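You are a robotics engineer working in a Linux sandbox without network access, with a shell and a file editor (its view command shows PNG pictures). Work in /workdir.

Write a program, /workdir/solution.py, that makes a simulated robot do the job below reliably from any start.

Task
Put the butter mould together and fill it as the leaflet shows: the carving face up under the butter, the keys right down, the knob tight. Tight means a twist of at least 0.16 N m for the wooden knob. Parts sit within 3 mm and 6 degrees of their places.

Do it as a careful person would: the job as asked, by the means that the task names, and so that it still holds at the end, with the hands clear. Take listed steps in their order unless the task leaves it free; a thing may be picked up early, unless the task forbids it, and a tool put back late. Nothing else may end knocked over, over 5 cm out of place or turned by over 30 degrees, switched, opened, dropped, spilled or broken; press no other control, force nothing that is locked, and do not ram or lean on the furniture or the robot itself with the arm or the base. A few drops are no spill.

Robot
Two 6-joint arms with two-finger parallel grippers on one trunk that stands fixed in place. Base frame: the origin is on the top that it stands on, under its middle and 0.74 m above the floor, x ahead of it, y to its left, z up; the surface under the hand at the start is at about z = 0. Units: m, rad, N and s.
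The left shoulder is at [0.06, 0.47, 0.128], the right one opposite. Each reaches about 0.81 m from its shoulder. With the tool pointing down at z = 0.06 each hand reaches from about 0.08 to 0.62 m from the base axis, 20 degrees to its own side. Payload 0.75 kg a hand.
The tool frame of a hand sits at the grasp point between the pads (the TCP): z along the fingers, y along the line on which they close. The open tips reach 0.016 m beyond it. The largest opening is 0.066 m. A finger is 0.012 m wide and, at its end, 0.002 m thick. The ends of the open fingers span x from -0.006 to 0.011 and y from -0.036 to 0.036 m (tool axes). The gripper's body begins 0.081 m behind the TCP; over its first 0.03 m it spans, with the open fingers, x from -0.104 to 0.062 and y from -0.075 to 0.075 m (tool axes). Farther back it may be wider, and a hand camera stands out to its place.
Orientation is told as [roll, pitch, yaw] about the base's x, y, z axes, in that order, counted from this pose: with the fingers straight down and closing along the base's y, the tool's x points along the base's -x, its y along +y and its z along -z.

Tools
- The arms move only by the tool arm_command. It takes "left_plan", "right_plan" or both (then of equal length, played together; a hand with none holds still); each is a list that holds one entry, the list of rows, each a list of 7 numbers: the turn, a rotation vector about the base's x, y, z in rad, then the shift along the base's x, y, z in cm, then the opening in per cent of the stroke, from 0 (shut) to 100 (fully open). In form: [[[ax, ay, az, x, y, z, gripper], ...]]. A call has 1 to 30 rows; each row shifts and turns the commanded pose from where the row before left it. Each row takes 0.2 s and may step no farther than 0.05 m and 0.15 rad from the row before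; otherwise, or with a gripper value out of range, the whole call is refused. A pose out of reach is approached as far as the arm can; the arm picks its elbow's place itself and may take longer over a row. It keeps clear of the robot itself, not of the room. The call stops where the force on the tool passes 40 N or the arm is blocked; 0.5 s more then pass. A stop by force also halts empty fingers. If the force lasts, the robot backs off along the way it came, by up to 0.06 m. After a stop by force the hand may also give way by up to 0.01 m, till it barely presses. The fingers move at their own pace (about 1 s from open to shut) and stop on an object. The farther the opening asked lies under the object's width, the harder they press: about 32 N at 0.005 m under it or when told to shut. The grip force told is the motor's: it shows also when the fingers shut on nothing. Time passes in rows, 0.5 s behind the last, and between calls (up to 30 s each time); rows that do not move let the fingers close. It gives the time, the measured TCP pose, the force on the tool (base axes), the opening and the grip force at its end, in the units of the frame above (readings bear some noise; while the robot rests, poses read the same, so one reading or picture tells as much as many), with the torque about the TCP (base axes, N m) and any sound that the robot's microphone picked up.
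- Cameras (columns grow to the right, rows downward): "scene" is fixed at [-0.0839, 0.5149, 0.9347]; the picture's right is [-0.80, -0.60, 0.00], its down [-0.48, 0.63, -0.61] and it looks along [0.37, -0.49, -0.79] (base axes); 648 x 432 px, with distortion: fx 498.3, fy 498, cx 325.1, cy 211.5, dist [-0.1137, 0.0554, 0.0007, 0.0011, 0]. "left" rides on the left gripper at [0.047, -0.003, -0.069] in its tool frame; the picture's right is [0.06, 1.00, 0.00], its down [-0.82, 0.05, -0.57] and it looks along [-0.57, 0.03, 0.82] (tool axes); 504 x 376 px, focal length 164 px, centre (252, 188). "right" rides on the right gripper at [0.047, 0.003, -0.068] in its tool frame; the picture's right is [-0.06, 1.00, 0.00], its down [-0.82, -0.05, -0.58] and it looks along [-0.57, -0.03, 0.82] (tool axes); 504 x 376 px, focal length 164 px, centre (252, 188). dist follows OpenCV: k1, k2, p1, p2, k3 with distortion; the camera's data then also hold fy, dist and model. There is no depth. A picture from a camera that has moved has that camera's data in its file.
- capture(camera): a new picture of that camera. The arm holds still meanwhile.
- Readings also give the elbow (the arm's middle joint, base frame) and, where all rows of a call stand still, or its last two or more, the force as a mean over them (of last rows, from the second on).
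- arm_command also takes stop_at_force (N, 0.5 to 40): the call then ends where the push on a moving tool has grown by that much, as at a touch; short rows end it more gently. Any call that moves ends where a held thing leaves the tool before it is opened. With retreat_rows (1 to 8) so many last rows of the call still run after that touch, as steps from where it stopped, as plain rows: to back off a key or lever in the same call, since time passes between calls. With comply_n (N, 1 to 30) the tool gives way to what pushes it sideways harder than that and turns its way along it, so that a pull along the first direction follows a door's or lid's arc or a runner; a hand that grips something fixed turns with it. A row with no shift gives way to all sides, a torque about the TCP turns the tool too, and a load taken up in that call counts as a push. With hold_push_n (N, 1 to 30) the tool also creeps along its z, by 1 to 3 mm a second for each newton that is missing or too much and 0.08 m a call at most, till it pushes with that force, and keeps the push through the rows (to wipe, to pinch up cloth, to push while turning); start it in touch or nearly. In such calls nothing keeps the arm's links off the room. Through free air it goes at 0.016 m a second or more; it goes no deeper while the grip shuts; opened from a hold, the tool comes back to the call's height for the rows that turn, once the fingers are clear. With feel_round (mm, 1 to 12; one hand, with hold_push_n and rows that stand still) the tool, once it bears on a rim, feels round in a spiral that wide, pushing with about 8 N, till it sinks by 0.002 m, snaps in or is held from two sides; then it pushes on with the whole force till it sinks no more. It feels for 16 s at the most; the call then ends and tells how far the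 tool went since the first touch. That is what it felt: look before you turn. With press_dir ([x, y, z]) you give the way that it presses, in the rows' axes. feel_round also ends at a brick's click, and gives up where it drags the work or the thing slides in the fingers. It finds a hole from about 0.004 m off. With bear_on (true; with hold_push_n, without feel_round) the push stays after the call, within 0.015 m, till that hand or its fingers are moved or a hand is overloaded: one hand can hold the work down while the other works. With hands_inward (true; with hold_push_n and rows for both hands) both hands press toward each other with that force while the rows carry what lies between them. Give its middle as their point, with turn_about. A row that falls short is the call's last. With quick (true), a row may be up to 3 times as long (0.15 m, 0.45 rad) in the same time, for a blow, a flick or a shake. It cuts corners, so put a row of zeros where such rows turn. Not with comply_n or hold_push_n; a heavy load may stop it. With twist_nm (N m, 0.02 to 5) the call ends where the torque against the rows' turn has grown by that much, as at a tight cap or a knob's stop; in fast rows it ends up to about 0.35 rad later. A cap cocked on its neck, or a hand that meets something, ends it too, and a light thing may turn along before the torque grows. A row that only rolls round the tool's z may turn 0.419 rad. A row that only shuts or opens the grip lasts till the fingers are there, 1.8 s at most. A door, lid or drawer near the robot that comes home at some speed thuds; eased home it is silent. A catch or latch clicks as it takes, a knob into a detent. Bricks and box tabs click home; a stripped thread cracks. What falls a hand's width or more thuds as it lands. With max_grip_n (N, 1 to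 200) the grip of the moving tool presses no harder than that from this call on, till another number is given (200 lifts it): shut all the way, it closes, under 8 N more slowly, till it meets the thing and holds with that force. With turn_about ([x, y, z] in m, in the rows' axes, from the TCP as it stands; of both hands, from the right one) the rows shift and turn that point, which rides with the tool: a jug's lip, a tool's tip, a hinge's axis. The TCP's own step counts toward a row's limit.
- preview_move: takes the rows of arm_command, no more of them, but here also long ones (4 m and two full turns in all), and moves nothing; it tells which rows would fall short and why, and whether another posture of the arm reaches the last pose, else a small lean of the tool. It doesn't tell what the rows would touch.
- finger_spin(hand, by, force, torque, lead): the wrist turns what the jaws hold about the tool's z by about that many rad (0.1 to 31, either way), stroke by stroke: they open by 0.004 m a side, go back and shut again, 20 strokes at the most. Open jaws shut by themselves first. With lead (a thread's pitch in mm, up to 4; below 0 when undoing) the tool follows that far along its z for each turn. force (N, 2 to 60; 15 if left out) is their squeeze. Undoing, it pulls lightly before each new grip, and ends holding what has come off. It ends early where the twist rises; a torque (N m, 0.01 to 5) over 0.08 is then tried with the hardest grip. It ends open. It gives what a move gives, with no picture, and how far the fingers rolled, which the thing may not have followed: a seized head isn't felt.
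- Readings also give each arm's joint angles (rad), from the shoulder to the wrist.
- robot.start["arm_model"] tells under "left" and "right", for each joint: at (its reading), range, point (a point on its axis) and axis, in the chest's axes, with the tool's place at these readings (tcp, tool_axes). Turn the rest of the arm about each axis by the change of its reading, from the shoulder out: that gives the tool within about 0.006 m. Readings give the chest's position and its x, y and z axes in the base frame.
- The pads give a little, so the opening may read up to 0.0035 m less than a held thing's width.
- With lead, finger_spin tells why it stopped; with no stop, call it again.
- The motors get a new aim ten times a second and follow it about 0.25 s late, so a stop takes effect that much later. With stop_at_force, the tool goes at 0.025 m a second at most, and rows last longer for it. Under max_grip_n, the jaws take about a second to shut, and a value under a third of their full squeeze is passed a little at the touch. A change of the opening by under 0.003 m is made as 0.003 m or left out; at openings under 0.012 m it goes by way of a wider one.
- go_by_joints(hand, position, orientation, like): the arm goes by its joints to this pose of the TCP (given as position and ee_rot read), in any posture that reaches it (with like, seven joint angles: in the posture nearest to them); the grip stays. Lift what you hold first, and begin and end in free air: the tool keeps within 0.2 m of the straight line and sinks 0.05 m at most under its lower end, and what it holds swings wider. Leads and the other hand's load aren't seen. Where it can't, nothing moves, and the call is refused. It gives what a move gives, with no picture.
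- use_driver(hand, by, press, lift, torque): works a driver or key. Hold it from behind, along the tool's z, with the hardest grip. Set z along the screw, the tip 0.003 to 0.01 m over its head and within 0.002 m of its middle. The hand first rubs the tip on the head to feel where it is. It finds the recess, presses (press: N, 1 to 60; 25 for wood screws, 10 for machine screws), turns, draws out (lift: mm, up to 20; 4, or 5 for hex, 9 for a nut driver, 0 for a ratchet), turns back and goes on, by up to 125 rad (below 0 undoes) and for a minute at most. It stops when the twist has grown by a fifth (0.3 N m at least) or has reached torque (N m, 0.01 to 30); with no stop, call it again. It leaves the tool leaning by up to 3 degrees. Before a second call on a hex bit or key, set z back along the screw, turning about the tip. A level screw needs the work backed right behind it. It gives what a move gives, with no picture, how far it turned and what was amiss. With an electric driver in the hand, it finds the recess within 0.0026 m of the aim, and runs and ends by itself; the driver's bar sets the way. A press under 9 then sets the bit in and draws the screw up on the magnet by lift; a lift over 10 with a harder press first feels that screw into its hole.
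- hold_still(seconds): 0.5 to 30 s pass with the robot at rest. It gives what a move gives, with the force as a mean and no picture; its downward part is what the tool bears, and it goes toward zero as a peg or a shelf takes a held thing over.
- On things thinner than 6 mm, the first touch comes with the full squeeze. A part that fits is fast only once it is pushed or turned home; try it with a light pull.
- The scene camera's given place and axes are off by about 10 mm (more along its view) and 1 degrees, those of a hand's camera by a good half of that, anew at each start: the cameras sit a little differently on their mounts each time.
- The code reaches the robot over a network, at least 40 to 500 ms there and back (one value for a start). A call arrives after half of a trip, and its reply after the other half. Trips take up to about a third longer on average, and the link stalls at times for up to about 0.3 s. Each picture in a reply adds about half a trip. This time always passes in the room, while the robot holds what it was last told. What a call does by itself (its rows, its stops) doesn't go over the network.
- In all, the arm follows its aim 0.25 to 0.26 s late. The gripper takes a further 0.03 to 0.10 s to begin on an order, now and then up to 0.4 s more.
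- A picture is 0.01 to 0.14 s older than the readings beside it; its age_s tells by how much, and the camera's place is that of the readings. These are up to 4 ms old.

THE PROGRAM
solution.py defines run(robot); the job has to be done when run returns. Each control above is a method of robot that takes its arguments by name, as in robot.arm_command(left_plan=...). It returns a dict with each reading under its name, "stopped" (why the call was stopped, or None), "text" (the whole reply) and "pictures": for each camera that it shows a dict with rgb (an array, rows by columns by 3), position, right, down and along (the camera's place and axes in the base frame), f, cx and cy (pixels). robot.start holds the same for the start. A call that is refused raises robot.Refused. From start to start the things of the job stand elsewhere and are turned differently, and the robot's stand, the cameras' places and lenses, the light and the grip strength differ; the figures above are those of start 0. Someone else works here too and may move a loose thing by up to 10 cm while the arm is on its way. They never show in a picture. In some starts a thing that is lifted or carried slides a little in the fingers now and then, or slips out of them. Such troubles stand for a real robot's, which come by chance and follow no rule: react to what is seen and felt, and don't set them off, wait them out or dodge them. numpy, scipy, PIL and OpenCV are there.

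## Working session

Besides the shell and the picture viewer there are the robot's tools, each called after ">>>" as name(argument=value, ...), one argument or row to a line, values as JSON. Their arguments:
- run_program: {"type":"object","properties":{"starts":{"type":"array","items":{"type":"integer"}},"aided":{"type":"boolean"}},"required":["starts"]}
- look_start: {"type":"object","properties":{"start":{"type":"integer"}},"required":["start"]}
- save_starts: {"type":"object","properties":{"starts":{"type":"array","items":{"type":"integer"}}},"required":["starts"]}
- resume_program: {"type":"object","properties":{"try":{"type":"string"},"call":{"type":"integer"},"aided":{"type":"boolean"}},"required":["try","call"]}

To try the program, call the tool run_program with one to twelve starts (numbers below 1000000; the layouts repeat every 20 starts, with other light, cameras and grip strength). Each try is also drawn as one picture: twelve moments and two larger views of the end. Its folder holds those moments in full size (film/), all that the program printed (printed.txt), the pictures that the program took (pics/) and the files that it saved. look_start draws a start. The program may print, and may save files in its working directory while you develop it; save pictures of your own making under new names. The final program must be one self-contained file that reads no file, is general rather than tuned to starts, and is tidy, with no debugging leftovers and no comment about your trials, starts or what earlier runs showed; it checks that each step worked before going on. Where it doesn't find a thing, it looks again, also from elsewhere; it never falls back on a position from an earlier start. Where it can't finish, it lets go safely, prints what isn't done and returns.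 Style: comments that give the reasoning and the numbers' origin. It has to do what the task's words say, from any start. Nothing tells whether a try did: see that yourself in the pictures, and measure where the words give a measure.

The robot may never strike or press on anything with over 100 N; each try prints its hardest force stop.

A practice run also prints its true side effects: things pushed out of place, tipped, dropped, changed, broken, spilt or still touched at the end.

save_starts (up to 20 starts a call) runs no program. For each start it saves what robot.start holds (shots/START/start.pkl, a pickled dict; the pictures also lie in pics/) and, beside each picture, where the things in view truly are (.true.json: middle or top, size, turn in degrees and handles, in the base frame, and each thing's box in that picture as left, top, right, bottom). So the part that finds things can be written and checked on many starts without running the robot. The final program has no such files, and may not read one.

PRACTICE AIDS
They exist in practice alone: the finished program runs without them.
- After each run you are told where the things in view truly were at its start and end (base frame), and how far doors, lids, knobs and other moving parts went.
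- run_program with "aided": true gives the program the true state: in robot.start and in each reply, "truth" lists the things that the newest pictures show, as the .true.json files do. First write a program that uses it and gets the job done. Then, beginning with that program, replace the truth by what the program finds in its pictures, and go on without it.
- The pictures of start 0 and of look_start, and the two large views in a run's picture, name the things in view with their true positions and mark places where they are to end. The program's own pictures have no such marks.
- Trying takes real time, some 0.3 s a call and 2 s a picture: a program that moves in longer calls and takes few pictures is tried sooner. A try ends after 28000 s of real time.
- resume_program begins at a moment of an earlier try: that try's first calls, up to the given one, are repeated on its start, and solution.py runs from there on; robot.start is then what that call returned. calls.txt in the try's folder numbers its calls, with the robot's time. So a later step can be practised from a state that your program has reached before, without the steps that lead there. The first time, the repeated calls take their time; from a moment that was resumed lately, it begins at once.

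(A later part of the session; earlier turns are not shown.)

```bash
cd /workdir && cat dev/g_models.py dev/g_vision.py
```

```text
# ---------------------------------------------------------------- the kit
# Sizes in mm, measured in close pictures. Each part's origin is the middle of its underside,
# and its axes are those that it has in the finished mould, whose length runs along y.

SLOT_Y = 59.0
PLINTH = Shape(box(90, 110, (0, 22)),
               marks=[e for s in (-1, 1) for e in rectangle(28.6, (s * SLOT_Y - 9.6, s * SLOT_Y + 9.6), 22)])


def _end_board():
    pieces = [box(28, 9, (0, 70))]
    for s in (-1, 1):
        z = (29, 50)
        pieces += [box((s * 28, s * 39), 9, z), box((s * 55, s * 64), 9, z),
                   box((s * 39, s * 55), (4, 9), z), box((s * 39, s * 55), (-9, -4), z)]
    return Shape(*pieces)


def _side_board():
    pieces = [box(6, 90, (0, 20)), box(6, 90, (43, 62)), box(6, 49.4, (20, 43))]
    return Shape(*pieces, *[box(6, (s * 68.6, s * 90), (20, 43)) for s in (-1, 1)])


END_BOARD, SIDE_BOARD = _end_board(), _side_board()
KEY = Shape(slab([(-7.2, 0), (0, 0), (3.5, 8.5), (3.5, 34.5), (-9.5, 34.5), (-9.5, 8.5)], 3.5),
            slab([(-9.5, 34.5), (9.5, 34.5), (9.5, 66.5), (8, 70), (4, 72), (-9.5, 72)], 3.5))
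BLOCK = Shape(box(27.3, 49.4, (0, 12)))
BUTTER = Shape(rounded(26, 48, 4, [(4, 0), (1.2, 1.2), (0, 4), (0, 34), (1.2, 36.8), (4, 38)]))
PRESSER = Shape(box(27, 49, (0, 10.8)), turned([(11, 10.8), (11, 32)]), turned([(4, 32), (4, 44)], 12))
KNOB = Shape(turned([(11, 0), (11, 8)]), turned([(11, 8), (17.2, 15), (18, 17), (18, 29), (17, 31), (15, 32.2), (7, 33)]))
# One tray holds the side boards between rails; the other has holders for the keys and a sheet of paper.
RAILS = [(-100, 70), (-15, 70)]
HOLDERS = [(-112.3, y) for y in (125.1, 65.1, 5.1, -54.9)]
_TRAY = rounded(165, 175, 10, [(0, 0), (0, 10)])
MOULD_TRAY = Shape(_TRAY, *[box((x + s * 6.5, x + s * 13), (y - 40, y + 40), (10, 22))
                            for x, y in RAILS for s in (-1, 1)])
BUTTER_TRAY = Shape(_TRAY, *[box((x - 15.2, x + 8.7), (y - 9.7, y + 9.7), (10, 32)) for x, y in HOLDERS],
                    marks=rectangle((-40, 45.7), (24.4, 150.5), 10))
LEAFLET = Shape(slab([(0, 0), (124, 265), (193, 0)], 210))
TRUNK = Body(Shape(box((-100, 95), 70, (0, 500))), np.eye(4))  # the robot's own post and its foot


# The gripper, in the tool's axes. The fingers were measured in the hands' pictures, with y counted
# from their gripping faces; they lean inward and touch a thing only with the last few mm.
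TIP = np.array([3.2, 0, 16.3]) * MM  # between the middles of the fingers' ends
STROKE = 66 * MM


def _fingers(*pieces):
    return [Shape(*[np.vstack(p) * [1, s, 1] for p in pieces]) for s in (-1, 1)]


_END = box((-1.7, 8.2), (0, 1.55), (16.3, 16.3))
FINGERTIPS = _fingers([_END, box((-18.3, 17.4), (4.5, 22.1), (-30, -30))])
FINGERS = _fingers([_END, box((-29, 23.4), (7.5, 35.4), (-60, -60))],
                   [box((-22, 21), (6, 27), (-40, -40)), box((-29, 26), (7, 45), (-47, -80))])
# The gripper's body as the robot's description gives it, and a 42 mm housing behind the camera's lens.
PALM = Shape(box((-104, 62), 75, (-160, -81)),
             slab([(64, -57), (30, -81), (43, -100), (77, -76)], 24))


# ---------------------------------------------------------------- fitting shapes to pictures

class View:
    """A hand camera's picture; T is the camera's pose (right, down, along), which fits refine."""

    def __init__(self, picture):
        self.f, self.centre = picture["f"], np.array([picture["cx"], picture["cy"]]) - 0.5
        axes = np.array([picture["right"], picture["down"], picture["along"]]).T
        self.T = self.told = pose(picture["position"], Rotation.from_matrix(axes).as_matrix())
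        self.load(np.asarray(picture["rgb"]))

    def load(self, rgb):
        self.rgb, self.size = rgb, np.array(rgb.shape[1::-1])
        self.blind = np.zeros(rgb.shape[:2], bool)  # where the fingers are
        # Wood on wood differs more in hue than in brightness, so the hue counts extra.
        mix = np.array([[1 / 3, 1 / 3, 1 / 3], [0.9, -0.9, 0], [0.45, 0.45, -0.9]], np.float32)
        colour = cv2.GaussianBlur(rgb.astype(np.float32) @ mix.T, (0, 0), 0.7)
        self.gx = cv2.Scharr(colour, cv2.CV_32F, 1, 0) / 32
        self.gy = cv2.Scharr(colour, cv2.CV_32F, 0, 1) / 32

    def project(self, points):
        local = (points - self.T[:3, 3]) @ self.T[:3, :3]
        depth = np.maximum(local[..., 2:], 1e-4)
        return self.f * local[..., :2] / depth + self.centre, local[..., 2]

    def rays(self, uv):
        return np.c_[(uv - self.centre) / self.f, np.ones(len(uv))] @ self.T[:3, :3].T

    def shows(self, uv, depth):
        inside = (uv > 3) & (uv < self.size - 4)
        inside = inside[..., 0] & inside[..., 1] & (depth > 0.015)
        pixel = np.where(inside[..., None], uv + 0.5, 0).astype(int)
        return inside & ~self.blind[pixel[..., 1], pixel[..., 0]]

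    def covered(self, bodies):
        """Which pixels look at one of these bodies, which are close to the camera."""
        v, u = np.mgrid[1:self.size[1]:3, 1:self.size[0]:3]
        eye, rays = self.T[:3, 3], self.rays(np.c_[u.ravel(), v.ravel()])
        hidden = np.any([body.hides(eye, eye + 0.3 * rays) for body in bodies], axis=0)
        hidden = cv2.resize(hidden.reshape(u.shape).astype(np.float32), tuple(self.size)) > 0.3
        return cv2.dilate(hidden.astype(np.uint8), np.ones((3, 3))) > 0

    def contrast(self, uv):
        """A function that tells, for the normals (nx, ny) of edges at these pixels, how clearly they show.

        That is the colour's slope across the edge, less a part of its slope along it.
        """
        where = uv.astype(np.float32)
        gx, gy = (cv2.remap(g, where, None, cv2.INTER_LINEAR) for g in (self.gx, self.gy))
        xx, xy, yy = (np.einsum("...c,...c", a, b) for a, b in ((gx, gx), (gx, gy), (gy, gy)))
        return lambda nx, ny: np.sqrt(np.maximum((xx - yy) * (nx * nx - ny * ny) + 4 * xy * nx * ny, 0)
                                      / (nx * nx + ny * ny + 1e-12))


class Edges:
    """The edge points of a body that a view shows, about `spacing` pixels apart."""

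    def __init__(self, view, body, others=(), spacing=2.5):
        self.view, self.body = view, body
        s, eye = body.shape, view.T[:3, 3]
        to_eye = apply(inv(body.T), eye) - s.points
        front1, front2 = (s.n1 * to_eye).sum(1) > 0, (s.n2 * to_eye).sum(1) > 0
        index = np.flatnonzero((front1 != front2) | (front1 & s.crease))
        uv, depth = view.project(apply(body.T, s.points[index]))
        step = view.project(apply(body.T, s.points[index] + s.steps[index]))[0] - uv
        shown = view.shows(uv, depth)
        length = np.cumsum(np.linalg.norm(step, axis=1) * shown)
        keep = np.flatnonzero(shown & (np.diff(np.floor(length / spacing), prepend=0) > 0))
        for other in (body, *others):
            if len(keep):
                keep = keep[~other.hides(eye, apply(body.T, s.points[index[keep]]))]
        self.index, self.uv = index[keep], uv[keep]
        self.local = s.points[self.index]
        self.normal = unit(step[keep] @ np.array([[0.0, 1], [-1, 0]]))
        self.outline = (front1 != front2)[self.index]

    def __len__(self):
        return len(self.index)

    def search(self, reach):
        """Notes up to four places across each edge point where the picture has an edge."""
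        offsets = np.arange(-reach - 1, reach + 1.1, 0.5)
        uv = self.uv[:, None] + offsets[:, None] * self.normal[:, None]
        c = self.view.contrast(uv)(self.normal[:, :1], self.normal[:, 1:])
        before, peak, after = c[:, :-2], c[:, 1:-1], c[:, 2:]
        is_peak = (peak > before) & (peak >= after) & self.view.shows(uv[:, 1:-1], np.ones(peak.shape))
        place = offsets[1:-1] + 0.25 * (after - before) / np.maximum(2 * peak - before - after, 1e-6)
        # Grain and noise give slopes of 1 to 2 grey levels a pixel, true edges 4 and more.
        weight = is_peak * peak ** 2 / (peak ** 2 + 4.0 ** 2) * (1 + peak / 20)
        best = np.argsort(-weight, axis=1)[:, :4]
        self.found, self.weight = (np.take_along_axis(a, best, 1) for a in (place, weight))

    def misses(self, sigma):
        """For each point: how far (px) the picture's edge lies off, and how surely it is that edge."""
        world = apply(self.body.T, self.local)
        uv, depth = self.view.project(world)
        off = self.found - ((uv - self.uv) * self.normal).sum(1)[:, None]
        share = self.weight * np.exp(-0.5 * (off / sigma) ** 2)
        total = share.sum(1) + 1e-9
        # How the point moves along its normal as it is shifted in the base frame.
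        lean = -((uv - self.view.centre) * self.normal).sum(1)
        slope = np.c_[self.view.f * self.normal, lean] / depth[:, None] @ self.view.T[:3, :3].T
        return (share * off).sum(1) / total, total / (total + 0.2), slope, world


def support(views, bodies, hiding=(), few=10):
    """The share of the bodies' edge points that have an edge of the picture within about a pixel."""
    sure = [np.zeros(few)]  # a few points prove nothing
    for view in views:
        for body in bodies:
            edges = Edges(view, body, [o for o in (*bodies, *hiding) if o is not body])
            if len(edges):
                edges.search(2)
                sure.append(edges.misses(0.8)[1])
    return float(np.concatenate(sure).mean())


def fit(views, bodies, free, reach=6, hiding=(), guess=None):
    """Moves the free views and bodies till the bodies' edges lie on those of the pictures.

    free maps each to the covariance of its present pose. reach is how far off (px) the edges may
    lie. guess may map some to another pose to set out from. Returns the new covariances.
    """
    slot = {item: slice(6 * i, 6 * i + 6) for i, item in enumerate(free)}
    start = {item: item.T for item in free}
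    prior = block_diag(*map(np.linalg.inv, free.values()))
    for item, T in (guess or {}).items():
        item.T = T
    for reach in np.geomspace(max(reach, 2), 2, int(np.log2(max(reach, 2)) + 0.5)):
        seen = [Edges(v, b, [o for o in (*bodies, *hiding) if o is not b], max(2.5, reach / 2))
                for v in views for b in bodies if v in free or b in free]
        seen = [e for e in seen if len(e)]
        for e in seen:
            e.search(reach)
        for sigma in np.geomspace(reach / 2, max(0.5, reach / 5), 4).repeat(2):
            H = prior.copy()
            g = prior @ np.concatenate([gap(start[item], item.T) for item in free])
            for e in seen:
                off, sure, slope, world = e.misses(sigma)
                J = np.zeros((len(e), len(prior)))
                for item, sign in ((e.body, 1), (e.view, -1)):
                    if item in slot:
                        J[:, slot[item]] = sign * np.c_[slope, np.cross(world - item.T[:3, 3], slope)]
                # Neighbouring points share their errors, so each counts as twice as noisy.
                weighted = J.T * (sure / (2 * sigma) ** 2)
                H += weighted @ J
                g += weighted @ off
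            step = np.linalg.solve(H, g)
            for item in free:
                item.T = nudged(item.T, step[slot[item]])
    covariance = np.linalg.inv(H)
    return {item: covariance[slot[item], slot[item]] for item in free}


def best_fit(item, doubt, views, bodies, reach, hiding=(), guesses=()):
    """Fits one view or body from its present pose and from each guess. Returns support and covariance."""
    start, tries = item.T, []
    for T in (start, *guesses):
        item.T = start
        after = fit(views, bodies, {item: doubt}, reach, hiding, {item: T})[item]
        tries.append((support(views, bodies, hiding), item.T, after))
    score, item.T, after = max(tries, key=lambda t: t[0])
    return score, after


def scatter(T, doubt, count):
    """Poses round T that are as widely spread as this covariance says."""
    return [nudged(T, step) for step in np.random.default_rng(0).multivariate_normal(np.zeros(6), doubt, count)]


def likely_poses(shape, views, centre, radius, z, yaws, count, known=()):
    """The best upright poses of a shape within radius of centre, by how its level rims match edges.

    The pictures are laid onto the level of each rim, where only things of that height line up in all.
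    The places of the known bodies are left out.
    """
    cell, turns = 2 * MM, 12
    is_rim = (np.abs(shape.n1[:, 2]) > 0.6) != (np.abs(shape.n2[:, 2]) > 0.6)
    is_mark = (shape.n1 == shape.n2).all(1)
    rim = np.flatnonzero((is_rim | is_mark) & (np.abs(shape.steps[:, 2]) < 1e-9))
    rim = rim[::max(1, len(rim) // 150)]
    margin = int(np.linalg.norm(shape.points[:, :2], axis=1).max() / cell) + 2
    inner = int(radius / cell)
    axis = np.arange(-inner - margin, inner + margin + 1) * cell
    evidence = {}
    for level in np.unique(shape.points[rim, 2].round(4)):
        ground = np.dstack(np.broadcast_arrays(centre[0] + axis[:, None], centre[1] + axis, z + level))
        total, weight = np.full((turns, *ground.shape[:2]), 0.1, np.float32), 1.0
        for view in views:
            uv, depth = view.project(ground)
            shown = cv2.erode(view.shows(uv, depth).astype(np.uint8), np.ones((5, 5)))
            along_x, along_y = ((view.project(ground + d * MM)[0] - uv).astype(np.float32) for d in (X, Y))
            weight, contrast = weight + shown, view.contrast(uv)
            for k, angle in enumerate(np.arange(turns) * np.pi / turns):
                way = float(np.cos(angle)) * along_x + float(np.sin(angle)) * along_y
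                c = contrast(way[..., 1], -way[..., 0])
                total[k] += cv2.dilate(c ** 2 / (c ** 2 + 6.0 ** 2), np.ones((3, 3))) * shown
        # Clutter has edges of all directions, so those that stand out from the others count most.
        evidence[level] = ((total - 0.5 * total.mean(0)) / weight).astype(np.float32)
    scores = np.zeros((len(yaws), 2 * inner + 1, 2 * inner + 1), np.float32)
    for score, yaw in zip(scores, yaws):
        for point, step in zip(apply(pose(yaw=yaw), shape.points[rim]), shape.steps[rim]):
            k = round((np.arctan2(step[1], step[0]) + yaw) * turns / np.pi) % turns
            i, j = margin + np.round(point[:2] / cell).astype(int)
            score += evidence[point[2].round(4)][k, i:i + len(score), j:j + len(score)]
    places = ground[margin:-margin, margin:-margin].reshape(-1, 3) * [1, 1, 0] + Z * (z + 16 * MM)
    for body in known:
        scores[:, body.depth(places).reshape(scores.shape[1:]) > -5 * MM] = -np.inf
    poses = []
    for _ in range(count):
        k, i, j = np.unravel_index(scores.argmax(), scores.shape)
        poses.append(pose([centre[0] + (i - inner) * cell, centre[1] + (j - inner) * cell, z], yaw=yaws[k]))
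        scores[:, max(i - 5, 0):i + 6, max(j - 5, 0):j + 6] = -np.inf
    return poses
```

```bash
cd /workdir && cat dev/g_hand.py dev/g_bench.py
```

```text
# ---------------------------------------------------------------- the arms

class Trouble(Exception):
    """A step has not worked."""


class Hand:
    """An arm with its gripper and camera. Its methods take true poses, not those that the robot tells.

    The told ones are off by several mm and degrees. Offsets of the six joints, of the arm's base and
    of the camera on its mount explain that to about 0.3 mm; they are learnt from every picture.
    """
    CARRY = 0.135  # all that swings over the table stays this high: the mould is 0.116 with its presser
    JOINT_DOUBT = np.diag(np.r_[np.array([2, 1, 1, 3, 2.5, 1.5]) * DEG, np.array([12, 12, 5]) * MM] ** 2)

    def __init__(self, robot, side):
        self.robot, self.side = robot, side
        self.sign = 1 if side == "left" else -1
        self.chain = Chain(robot.start, side)
        self.errors = np.zeros(15)  # joints, base, mount
        self.doubt = block_diag(self.JOINT_DOUBT, spread(7, 0.8))
        self.leftover = np.zeros(6)  # what the newest picture showed beyond the errors
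        self.opening = STROKE
        self.load, self.hold = None, None  # the body in the fingers, and its pose in the tool's frame
        self._read(robot.start)
        self.aim = self.q
        self.lenses = [inv(self.chain.forward(self.q)[0]) @ View(robot.start["pictures"][side]).told]

    # ------------------------------------------------------------ where the hand is

    def _read(self, reply):
        told = pose(reply[self.side + "_position"],
                    Rotation.from_euler("xyz", reply[self.side + "_ee_rot"]).as_matrix() @ DOWN)
        # The joints' own readings are rounded more coarsely than the pose.
        self.q = self._joints(told, np.array(reply[self.side + "_joint angles"])[Chain.USED])
        self.width = reply[self.side + "_grip_width"]
        self.twist = float(told[:3, 2] @ reply[self.side + "_wrist_torque"])  # below zero against a clockwise turn

    def _joints(self, told, near):
        q = self.chain.inverse(told, near)
        return near if q is None else q

    @property
    def lens(self):
        """The camera's told pose in the tool's frame."""
        first = self.lenses[0]
        return nudged(first, np.median([gap(T, first) for T in self.lenses], axis=0))

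    @property
    def mount(self):
        """The camera's true pose in the tool's frame."""
        return nudged(self.lens, self.errors[9:])

    def tool(self, q):
        return shifted(self.chain.forward(q + self.errors[:6])[0], self.errors[6:9])

    @property
    def T(self):
        return nudged(self.tool(self.q), self.leftover)

    def solve(self, T, near=None):
        """The joint readings at which the tool is at T, or None if the arm cannot work there."""
        target = shifted(nudged(T, -self.leftover), -self.errors[6:9])
        if near is None:
            out = target[:3, 3] - 0.2 * target[:3, 2] - self.chain.point[1]
            heading = np.arctan2(out[1], out[0])
            near = np.array([heading * self.chain.axis[0, 2], 0.2, 1.3, 0, 1.5, 0])
            twist = (inv(self.chain.forward(near)[0]) @ target)[:2, 0]
            near[5] = np.arctan2(twist[1], twist[0]) * np.sign(self.chain.axis[5] @ self.chain.tool[:3, 2])
        q = self.chain.inverse(target, near + self.errors[:6])
        if q is None:
            return None
        q = wrap(q - self.errors[:6])
        inside = np.all((q > self.chain.range[:, 0] + 0.03) & (q < self.chain.range[:, 1] - 0.03))
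        # With the elbow or the wrist almost straight, small steps need large turns of the joints.
        return q if inside and q[2] > 0.1 and q[4] > 0.1 else None

    # ------------------------------------------------------------ moving

    def _lead(self, q, way):
        """How far the joints' aims must be ahead for them to get to q, moving that way (-1 to 1).

        Weight makes them sag and friction holds them back, the shoulder the more the farther the arm
        reaches out. The numbers (mrad) come from driving each joint to and fro in eight postures.
        """
        reach = -self.chain.forward(q)[1][2, 1]
        sag = np.array([2, -48 * reach, -4.5, 0.5, -3, 2])
        play = np.array([2, 5 + 27 * reach, 6.5, 3, 5, 2])
        return (sag + play * way) * 1e-3

    def _follow(self, path, rest=3, **options):
        """Leads the joints through path. The rows of rest let the soft arm catch up."""
        rows, last, behind = [], self.chain.forward(self.aim)[0], self.q
        for q in path:
            way = np.clip((q - behind) / 0.004, -1, 1)
            behind = q - 0.004 * way
            self.aim = q + self._lead(q, way)
            T = self.chain.forward(self.aim)[0]
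            step = gap(T, last)
            parts = int(max(norm(step[:3]) / 0.048, norm(step[3:]) / 0.145)) + 1
            rows += [np.r_[step[3:], 100 * step[:3]] / parts] * parts
            last = T
        self._send(rows + [np.zeros(6)] * rest, **options)

    def sync(self):
        """Gives the arm an aim outright, in free air: rows only add to its aim, which it never tells."""
        self.aim = self.q + self._lead(self.q, 0)
        T = self.chain.forward(self.aim)[0]
        turn = Rotation.from_matrix(T[:3, :3] @ DOWN).as_euler("xyz")
        self._read(self.robot.go_by_joints(hand=self.side, position=T[:3, 3].tolist(), orientation=turn.tolist(),
                                           like=np.insert(self.aim, 2, 0).tolist()))

    def _send(self, rows, **options):
        rows = [[*map(float, row), float(100 * self.opening / STROKE)] for row in rows]
        for i in range(0, len(rows), 30):
            reply = self.robot.arm_command(**{self.side + "_plan": [rows[i:i + 30]]}, **options)
            self._read(reply)
            if reply["stopped"]:
                self.aim = self.q
                raise Trouble(f"the {self.side} arm was stopped: {reply['stopped']}")

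    def _reach(self, T, near=None):
        q = self.solve(T, near)
        if q is None:
            raise Trouble(f"the {self.side} arm cannot reach {T[:3, 3].round(2)}")
        return q

    def raised(self, q, height):
        """q with the shoulder lifted till fingers and load are at least that high, which never leaves the reach."""
        q, points = q.copy(), apply(self.hold, self.load.shape.probes) if self.load else TIP[None]
        for _ in range(3):
            q[1] += max(height - apply(self.tool(q), points)[:, 2].min(), 0) / self.chain.forward(q)[1][2, 1]
        return q

    def travel(self, T):
        """Rises, swings over joint by joint and sinks to T; the way up from both ends must be clear."""
        goal = self._reach(T)
        stops = [self.q, self.raised(self.q, self.CARRY), self.raised(goal, self.CARRY), goal]
        path = []
        for leg, (a, b) in enumerate(zip(stops, stops[1:])):
            count = int(max(norm(gap(self.tool(a), self.tool(b))[:3]) / 0.025, np.abs(b - a).max() / 0.11)) + 2
            for share in (1 - np.cos(np.pi * np.arange(1, count + 1) / count)) / 2:
                if norm(b - a) > 1e-3:
                    path.append(self.raised(a + share * (b - a), self.CARRY if leg == 1 else 0))
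        self._follow(path)

    def move(self, *poses, pace=0.008, rest=2, **options):
        """Goes straight from pose to pose, by about pace in each row; it ends within about 1 mm."""
        path, here = [self.q], self.T
        for T in poses:
            step = gap(T, here)
            count = int(max(norm(step[:3]) / pace, norm(step[3:]) * 0.1 / pace)) + 1
            for i in range(count):
                path.append(self._reach(nudged(here, step * (i + 1) / count), path[-1]))
            here = T
        self._follow(path[1:], rest, **options)

    def bring(self, *poses, **options):
        """Moves the load through these poses of its own."""
        self.move(*[T @ inv(self.hold) for T in poses], **options)

    def grip(self, opening, **options):
        self.opening = min(opening, STROKE)
        self._send([np.zeros(6)] * 2, **options)

    # ------------------------------------------------------------ seeing

    def fingers(self, T, width, shapes=FINGERS):
        return [Body(shape, T @ pose(Y * s * width / 2)) for s, shape in zip((-1, 1), shapes)]

    def capture(self):
        view = View(self.robot.capture(camera=self.side)["pictures"][self.side])
        self.lenses.append(inv(self.chain.forward(self.q)[0]) @ view.told)
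        # The arm creeps on after a move, so the picture's own pose is the newer reading.
        view.q = self.q = self._joints(view.told @ inv(self.lens), self.q)
        view.width = self.width
        return view

    def mask(self, view, load=False):
        """Marks where the fingers, and with load also what they hold, hide the room."""
        tool = view.T @ inv(self.mount)
        near = self.fingers(tool, view.width) + ([Body(self.load.shape, tool @ self.hold)] if load else [])
        view.blind = view.covered(near)
        view.blind[318:] = True  # the fingers' carriage

    def find_mount(self, views):
        """Finds how the camera sits, from where it sees the open fingers."""
        # The room changes from picture to picture, so the brightest of each pixel leaves only them dark.
        grey = np.sort([v.rgb.mean(2) for v in views], axis=0)[-2].clip(0, 110)
        view = copy.copy(views[0])
        view.load(np.dstack([grey] * 3))
        view.T, doubt = self.lens, self.doubt[9:, 9:]
        tips = self.fingers(np.eye(4), view.width, FINGERTIPS)
        doubt = best_fit(view, doubt, [view], tips, 24, guesses=scatter(view.T, doubt, 7))[1]
        self.errors[9:], self.doubt[9:, 9:] = gap(view.T, self.lens), doubt + spread(0.4, 0.15)

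    def expect(self, view):
        """Puts the view where the errors say it is. Returns how it depends on them, and its covariance."""
        tool, J = self.chain.forward(view.q + self.errors[:6])
        view.T = shifted(tool, self.errors[6:9]) @ self.mount
        J[:3] += np.cross(J[3:].T, tool[:3, :3] @ self.mount[:3, 3]).T
        H = np.c_[J, np.eye(6, 3), np.kron(np.eye(2), tool[:3, :3])]
        return H, H @ self.doubt @ H.T + spread(0.5, 0.15)

    def learn(self, view, doubt):
        """Corrects the errors by the view's fitted pose, which has this covariance (a Kalman step)."""
        seen = view.T
        H, expected = self.expect(view)
        gain = self.doubt @ H.T @ np.linalg.inv(expected)
        self.errors = self.errors + gain @ gap(seen, view.T)
        self.doubt = self.doubt - gain @ (expected - doubt) @ gain.T
        # The errors drift with posture and load, so old pictures must slowly lose their say.
        self.doubt[:9, :9] += self.JOINT_DOUBT * 0.015 ** 2
        view.T = seen
        self.trust(view)

    def trust(self, view):
        """Takes the view's fitted pose as the truth for the moves that follow."""
        self.leftover = gap(view.T @ inv(self.mount), self.tool(view.q))


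# ---------------------------------------------------------------- where everything is

STANDING = spread([4, 4, 0.01], [0.01, 0.01, 3])  # a thing that stands flat at a known height
LYING = spread([5, 5, 3], [1.5, 1.5, 5])  # a loose thing, which may also rest on a tray's edge
MATCH = 0.5  # right fits have a support of 0.6 to 0.9, wrong ones under 0.4
TRAY_TOP = 10 * MM
# From these places a hand sees the plinth (the first two) and all of its own tray: how far ahead of
# the plinth and to the hand's own side of it, how high, and the tool's yaw and lean toward the middle.
OUTLOOKS = [(-0.02, 0.09, 0.21, 0, 20), (0, 0.10, 0.19, -90, 10), (0.025, 0.28, 0.19, -90, 0),
            (-0.065, 0.25, 0.20, 0, 0), (0.055, 0.23, 0.19, 0, 5), (0, 0.19, 0.19, 90, 10),
            (0.065, 0.42, 0.19, 0, 0), (0.025, 0.46, 0.19, -90, 0), (-0.065, 0.44, 0.20, 0, 0)]
MIDDLE = np.array([0.33, 0, 0])  # of the space that both arms reach


class Bench:
    """The things on the table, and the hands whose cameras keep track of them."""

    def __init__(self, robot):
        self.left, self.right = self.hands = Hand(robot, "left"), Hand(robot, "right")
        self.bodies = []

    def add(self, shape, T, name):
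        self.bodies.append(Body(shape, T, name))
        return self.bodies[-1]

    def register(self, hand, view, unsure=(), guesses=(), only=False):
        """Finds the view's true pose from the things that it shows, and lets the hand learn from it."""
        known = [b for b in self.bodies if b not in unsure and b is not hand.load]
        expected = hand.expect(view)[1]
        told, sigma = view.T, np.sqrt(np.diag(expected))
        reach = min(3 + 2.5 * view.f * (sigma[3:].max() + sigma[:3].max() / 0.2), 24)
        guesses = [*guesses, *scatter(told, expected, 5 * (reach > 12))]
        if only:
            doubt = fit([view], known, {view: expected}, 4, unsure, {view: guesses[0]})[view]
            view.score = support([view], known, unsure)
        else:
            view.score, doubt = best_fit(view, expected, [view], known, reach, unsure, guesses)
        if view.score < MATCH:
            view.T = told
            return False
        hand.learn(view, doubt)
        return True

    def find(self, shape, views, centre, radius, yaws, levels, doubt=LYING, ignore=None):
        """The best match for a shape that runs into no known thing, with its support."""
        others = [b for b in self.bodies if b is not ignore]
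        best = 0.0, None
        for z in levels:
            for T in likely_poses(shape, views, centre, radius, z, yaws, 3, others):
                body = Body(shape, T)
                fit(views, [body], {body: doubt}, 5, others)
                if all(clearance(body, other) > -4 * MM for other in others):
                    best = max(best, (support(views, [body], others), body.T), key=lambda t: t[0])
            if best[0] > 0.7:
                break
        return best

    def park(self, hand):
        hand.travel(pose([0.26, hand.sign * 0.47, 0.22], DOWN))

    def glance(self, hand, centre, outlook):
        ahead, aside, height, yaw, lean = outlook
        R = rot(X * -hand.sign * lean * DEG) @ rot(Z * hand.sign * yaw * DEG) @ DOWN
        hand.travel(pose([centre[0] + ahead, centre[1] + hand.sign * aside, height], R))
        view = hand.capture()
        hand.mask(view)
        return view

    def spot_plinth(self, hand, view):
        """First fixes, made while the camera may lean 6 degrees more than told; the best comes first.

        Each has its support, the plinth's pose, the view, and the view's pose in the plinth's frame.
        """
        expected = hand.expect(view)[1]
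        told, fixes = view.T, []
        for roll, pitch in np.ndindex(3, 3):
            view.T = leaning = nudged(told, np.array([0, 0, 0, roll - 1, pitch - 1, 0]) * 4 * DEG)
            body = Body(PLINTH, likely_poses(PLINTH, [view], MIDDLE, 0.2, 0, np.arange(-15, 16, 3) * DEG, 1)[0])
            view.T = told
            fit([view], [body], {view: expected, body: STANDING * 10 ** 2}, 12, guess={view: leaning})
            seen_from = inv(body.T) @ view.T
            if all(norm(gap(seen_from, other[3])[:3]) > 3 * MM for other in fixes):
                fixes.append((support([view], [body], few=60), body.T, view, seen_from))
        return sorted(fixes, key=lambda fix: -fix[0])

    def calibrate(self, hand, views, fixes):
        """Lets the hand learn from the fix that suits all these views best: one alone may take a tray's
        edge for the plinth's."""
        before, best = (hand.errors, hand.doubt), (0.0,)
        for _, _, first, seen_from in fixes:
            hand.errors, hand.doubt = before[0], before[1].copy()
            self.register(hand, first, guesses=[self.plinth.T @ seen_from], only=True)
            for view in views:
                self.register(hand, view)
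            best = max(best, (support(views, self.bodies), hand.errors, hand.doubt), key=lambda t: t[0])
        score, hand.errors, hand.doubt = best
        return score

    def survey(self):
        """Finds the plinth roughly, then has each hand look over its half of the table."""
        for hand in self.hands:
            hand.sync()
            self.park(hand)
        for first, outlook in [(hand, outlook) for hand in self.hands for outlook in OUTLOOKS[:3]]:
            if first is self.right and outlook is OUTLOOKS[0]:
                self.park(self.left)
            score, T = self.spot_plinth(first, self.glance(first, MIDDLE, outlook))[0][:2]
            if score > 0.57:
                break
        else:
            raise Trouble("the plinth was not found")
        views = {}
        for hand in sorted(self.hands, key=lambda h: h is not first):
            views[hand] = [self.glance(hand, T[:3, 3], outlook) for outlook in OUTLOOKS]
            self.park(hand)
        self.map_table(views)

    def map_table(self, views):
        fixes = {}
        for hand in self.hands:
            hand.find_mount(views[hand])
            for view in views[hand]:
                hand.mask(view)
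            fixes[hand] = [fix for view in views[hand][:3] for fix in self.spot_plinth(hand, view)[:2]]
        first_doubt = {hand: hand.doubt.copy() for hand in self.hands}
        self.plinth = self.add(PLINTH, max(fixes[self.left] + fixes[self.right], key=lambda fix: fix[0])[1], "plinth")
        for hand in self.hands:
            self.calibrate(hand, views[hand][:5], fixes[hand])
        self.trays = []
        for hand, shape in zip(self.hands, (MOULD_TRAY, BUTTER_TRAY)):
            good = [v for v in views[hand][:5] if self.register(hand, v)]
            score, T = self.find(shape, good, apply(self.plinth.T, hand.sign * 0.3 * Y), 0.1,
                                 yaw_of(self.plinth.T) + np.arange(-10, 11) * DEG, [0], STANDING)
            if score < 0.4:
                raise Trouble(f"the {hand.side} tray was not found")
            self.trays.append(self.add(shape, T, "tray"))
        self.sides = [self.add(SIDE_BOARD, self.trays[0].T @ pose(np.r_[p, 10] * MM), "side board") for p in RAILS]
        self.keys = [self.add(KEY, self.trays[1].T @ pose(np.r_[p, 10] * MM), "key") for p in HOLDERS]
        self.leaflet = Body(LEAFLET, self.plinth.T @ pose(0.2 * X), "leaflet")
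        every = views[self.left] + views[self.right]
        for second in (False, True):
            for hand in self.hands:
                hand.doubt = first_doubt[hand].copy() if second else hand.doubt
                for view in views[hand]:
                    self.register(hand, view)
            good = [v for v in every if v.score >= MATCH]
            fit(good, self.bodies, {**{v: spread(1, 0.3) for v in good}, **{b: STANDING for b in self.bodies[1:]}}, 4)
            if not second:
                self.find_loose(views)
        fit(good, [self.leaflet], {self.leaflet: spread([10, 20, 0.01], [0.01, 0.01, 2])}, 16, self.bodies)

    def find_loose(self, views):
        found = []
        for name, shape, side in (("end board", END_BOARD, 0), ("end board", END_BOARD, 0), ("carved block", BLOCK, 0),
                                  ("butter", BUTTER, 1), ("presser", PRESSER, 1), ("knob", KNOB, 1)):
            good = [v for v in views[self.hands[side]] if v.score >= MATCH]
            score, T = self.find(shape, good, self.trays[side].T[:3, 3], 0.26, yaws_of(shape), (TRAY_TOP, 0))
            found.append(self.add(shape, T, name))
            found[-1].score = score
        *self.ends, self.block, self.butter, self.presser, self.knob = found

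    def check_hold(self, hand, view):
        """Finds how the load lies in the fingers. It can pivot between them, and slide along them."""
        load = hand.load
        hand.expect(view)
        tool = view.T @ inv(hand.mount)
        load.T = held = tool @ hand.hold
        axes, tips = held[:3, :3], apply(tool, TIP) - held[:3, 3]
        others = [b for b in self.bodies if b.home is not None]
        usual, before = load.score, support([view], [load], others)
        load.score = best_fit(load, spread([0.4, 0.7, 0.7], [2, 0.7, 0.7], axes, tips), [view], [load], 6, others)[0]
        if load.score < usual - 0.12:
            load.T = held
            slides = [shifted(held, axes @ [0, y, z] * MM) for y in (-5, 0, 5) for z in (4, 0, -4, -8, -12, -16)]
            load.score = best_fit(load, spread([0.5, 6, 8], [6, 1, 1], axes, tips), [view], [load], 8, others, slides)[0]
        # What the picture does not show would wander if every fit were taken.
        if load.score > before + 0.015:
            hand.hold = inv(tool) @ load.T

    def look(self, hand, focus=None, anchor=None):
        """Takes a picture and updates the hand's pose, its load's, and those of the bodies in focus.

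        focus maps these to their covariances. anchor is the body that the next move must fit.
        """
        focus, load = focus or {}, hand.load
        view = hand.capture()
        hand.mask(view)
        if load:
            self.check_hold(hand, view)
            seen = inv(hand.mount) @ hand.hold
            hand.mask(view, load=True)
        self.register(hand, view, unsure=list(focus))
        others = [b for b in self.bodies if b is not load]
        guess = {b: b.T for b in focus}
        for body in focus:
            body.T = body.T if body.home is None else body.home
        if anchor:
            fit([view], [anchor, *focus], {view: spread(0.7, 0.2), **focus}, 4,
                [b for b in others if b is not anchor and b not in focus], guess)
            hand.trust(view)
        elif focus:
            fit([view], list(focus), focus, 6, [b for b in others if b not in focus])
        for body in focus:
            body.score = support([view], [body], [b for b in others if b is not body])
        if load:
            hand.hold, load.T = hand.mount @ seen, view.T @ seen
        return view


def yaws_of(shape):
    return [0.0] if shape is KNOB else np.arange(-90, 90, 4) * DEG
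```

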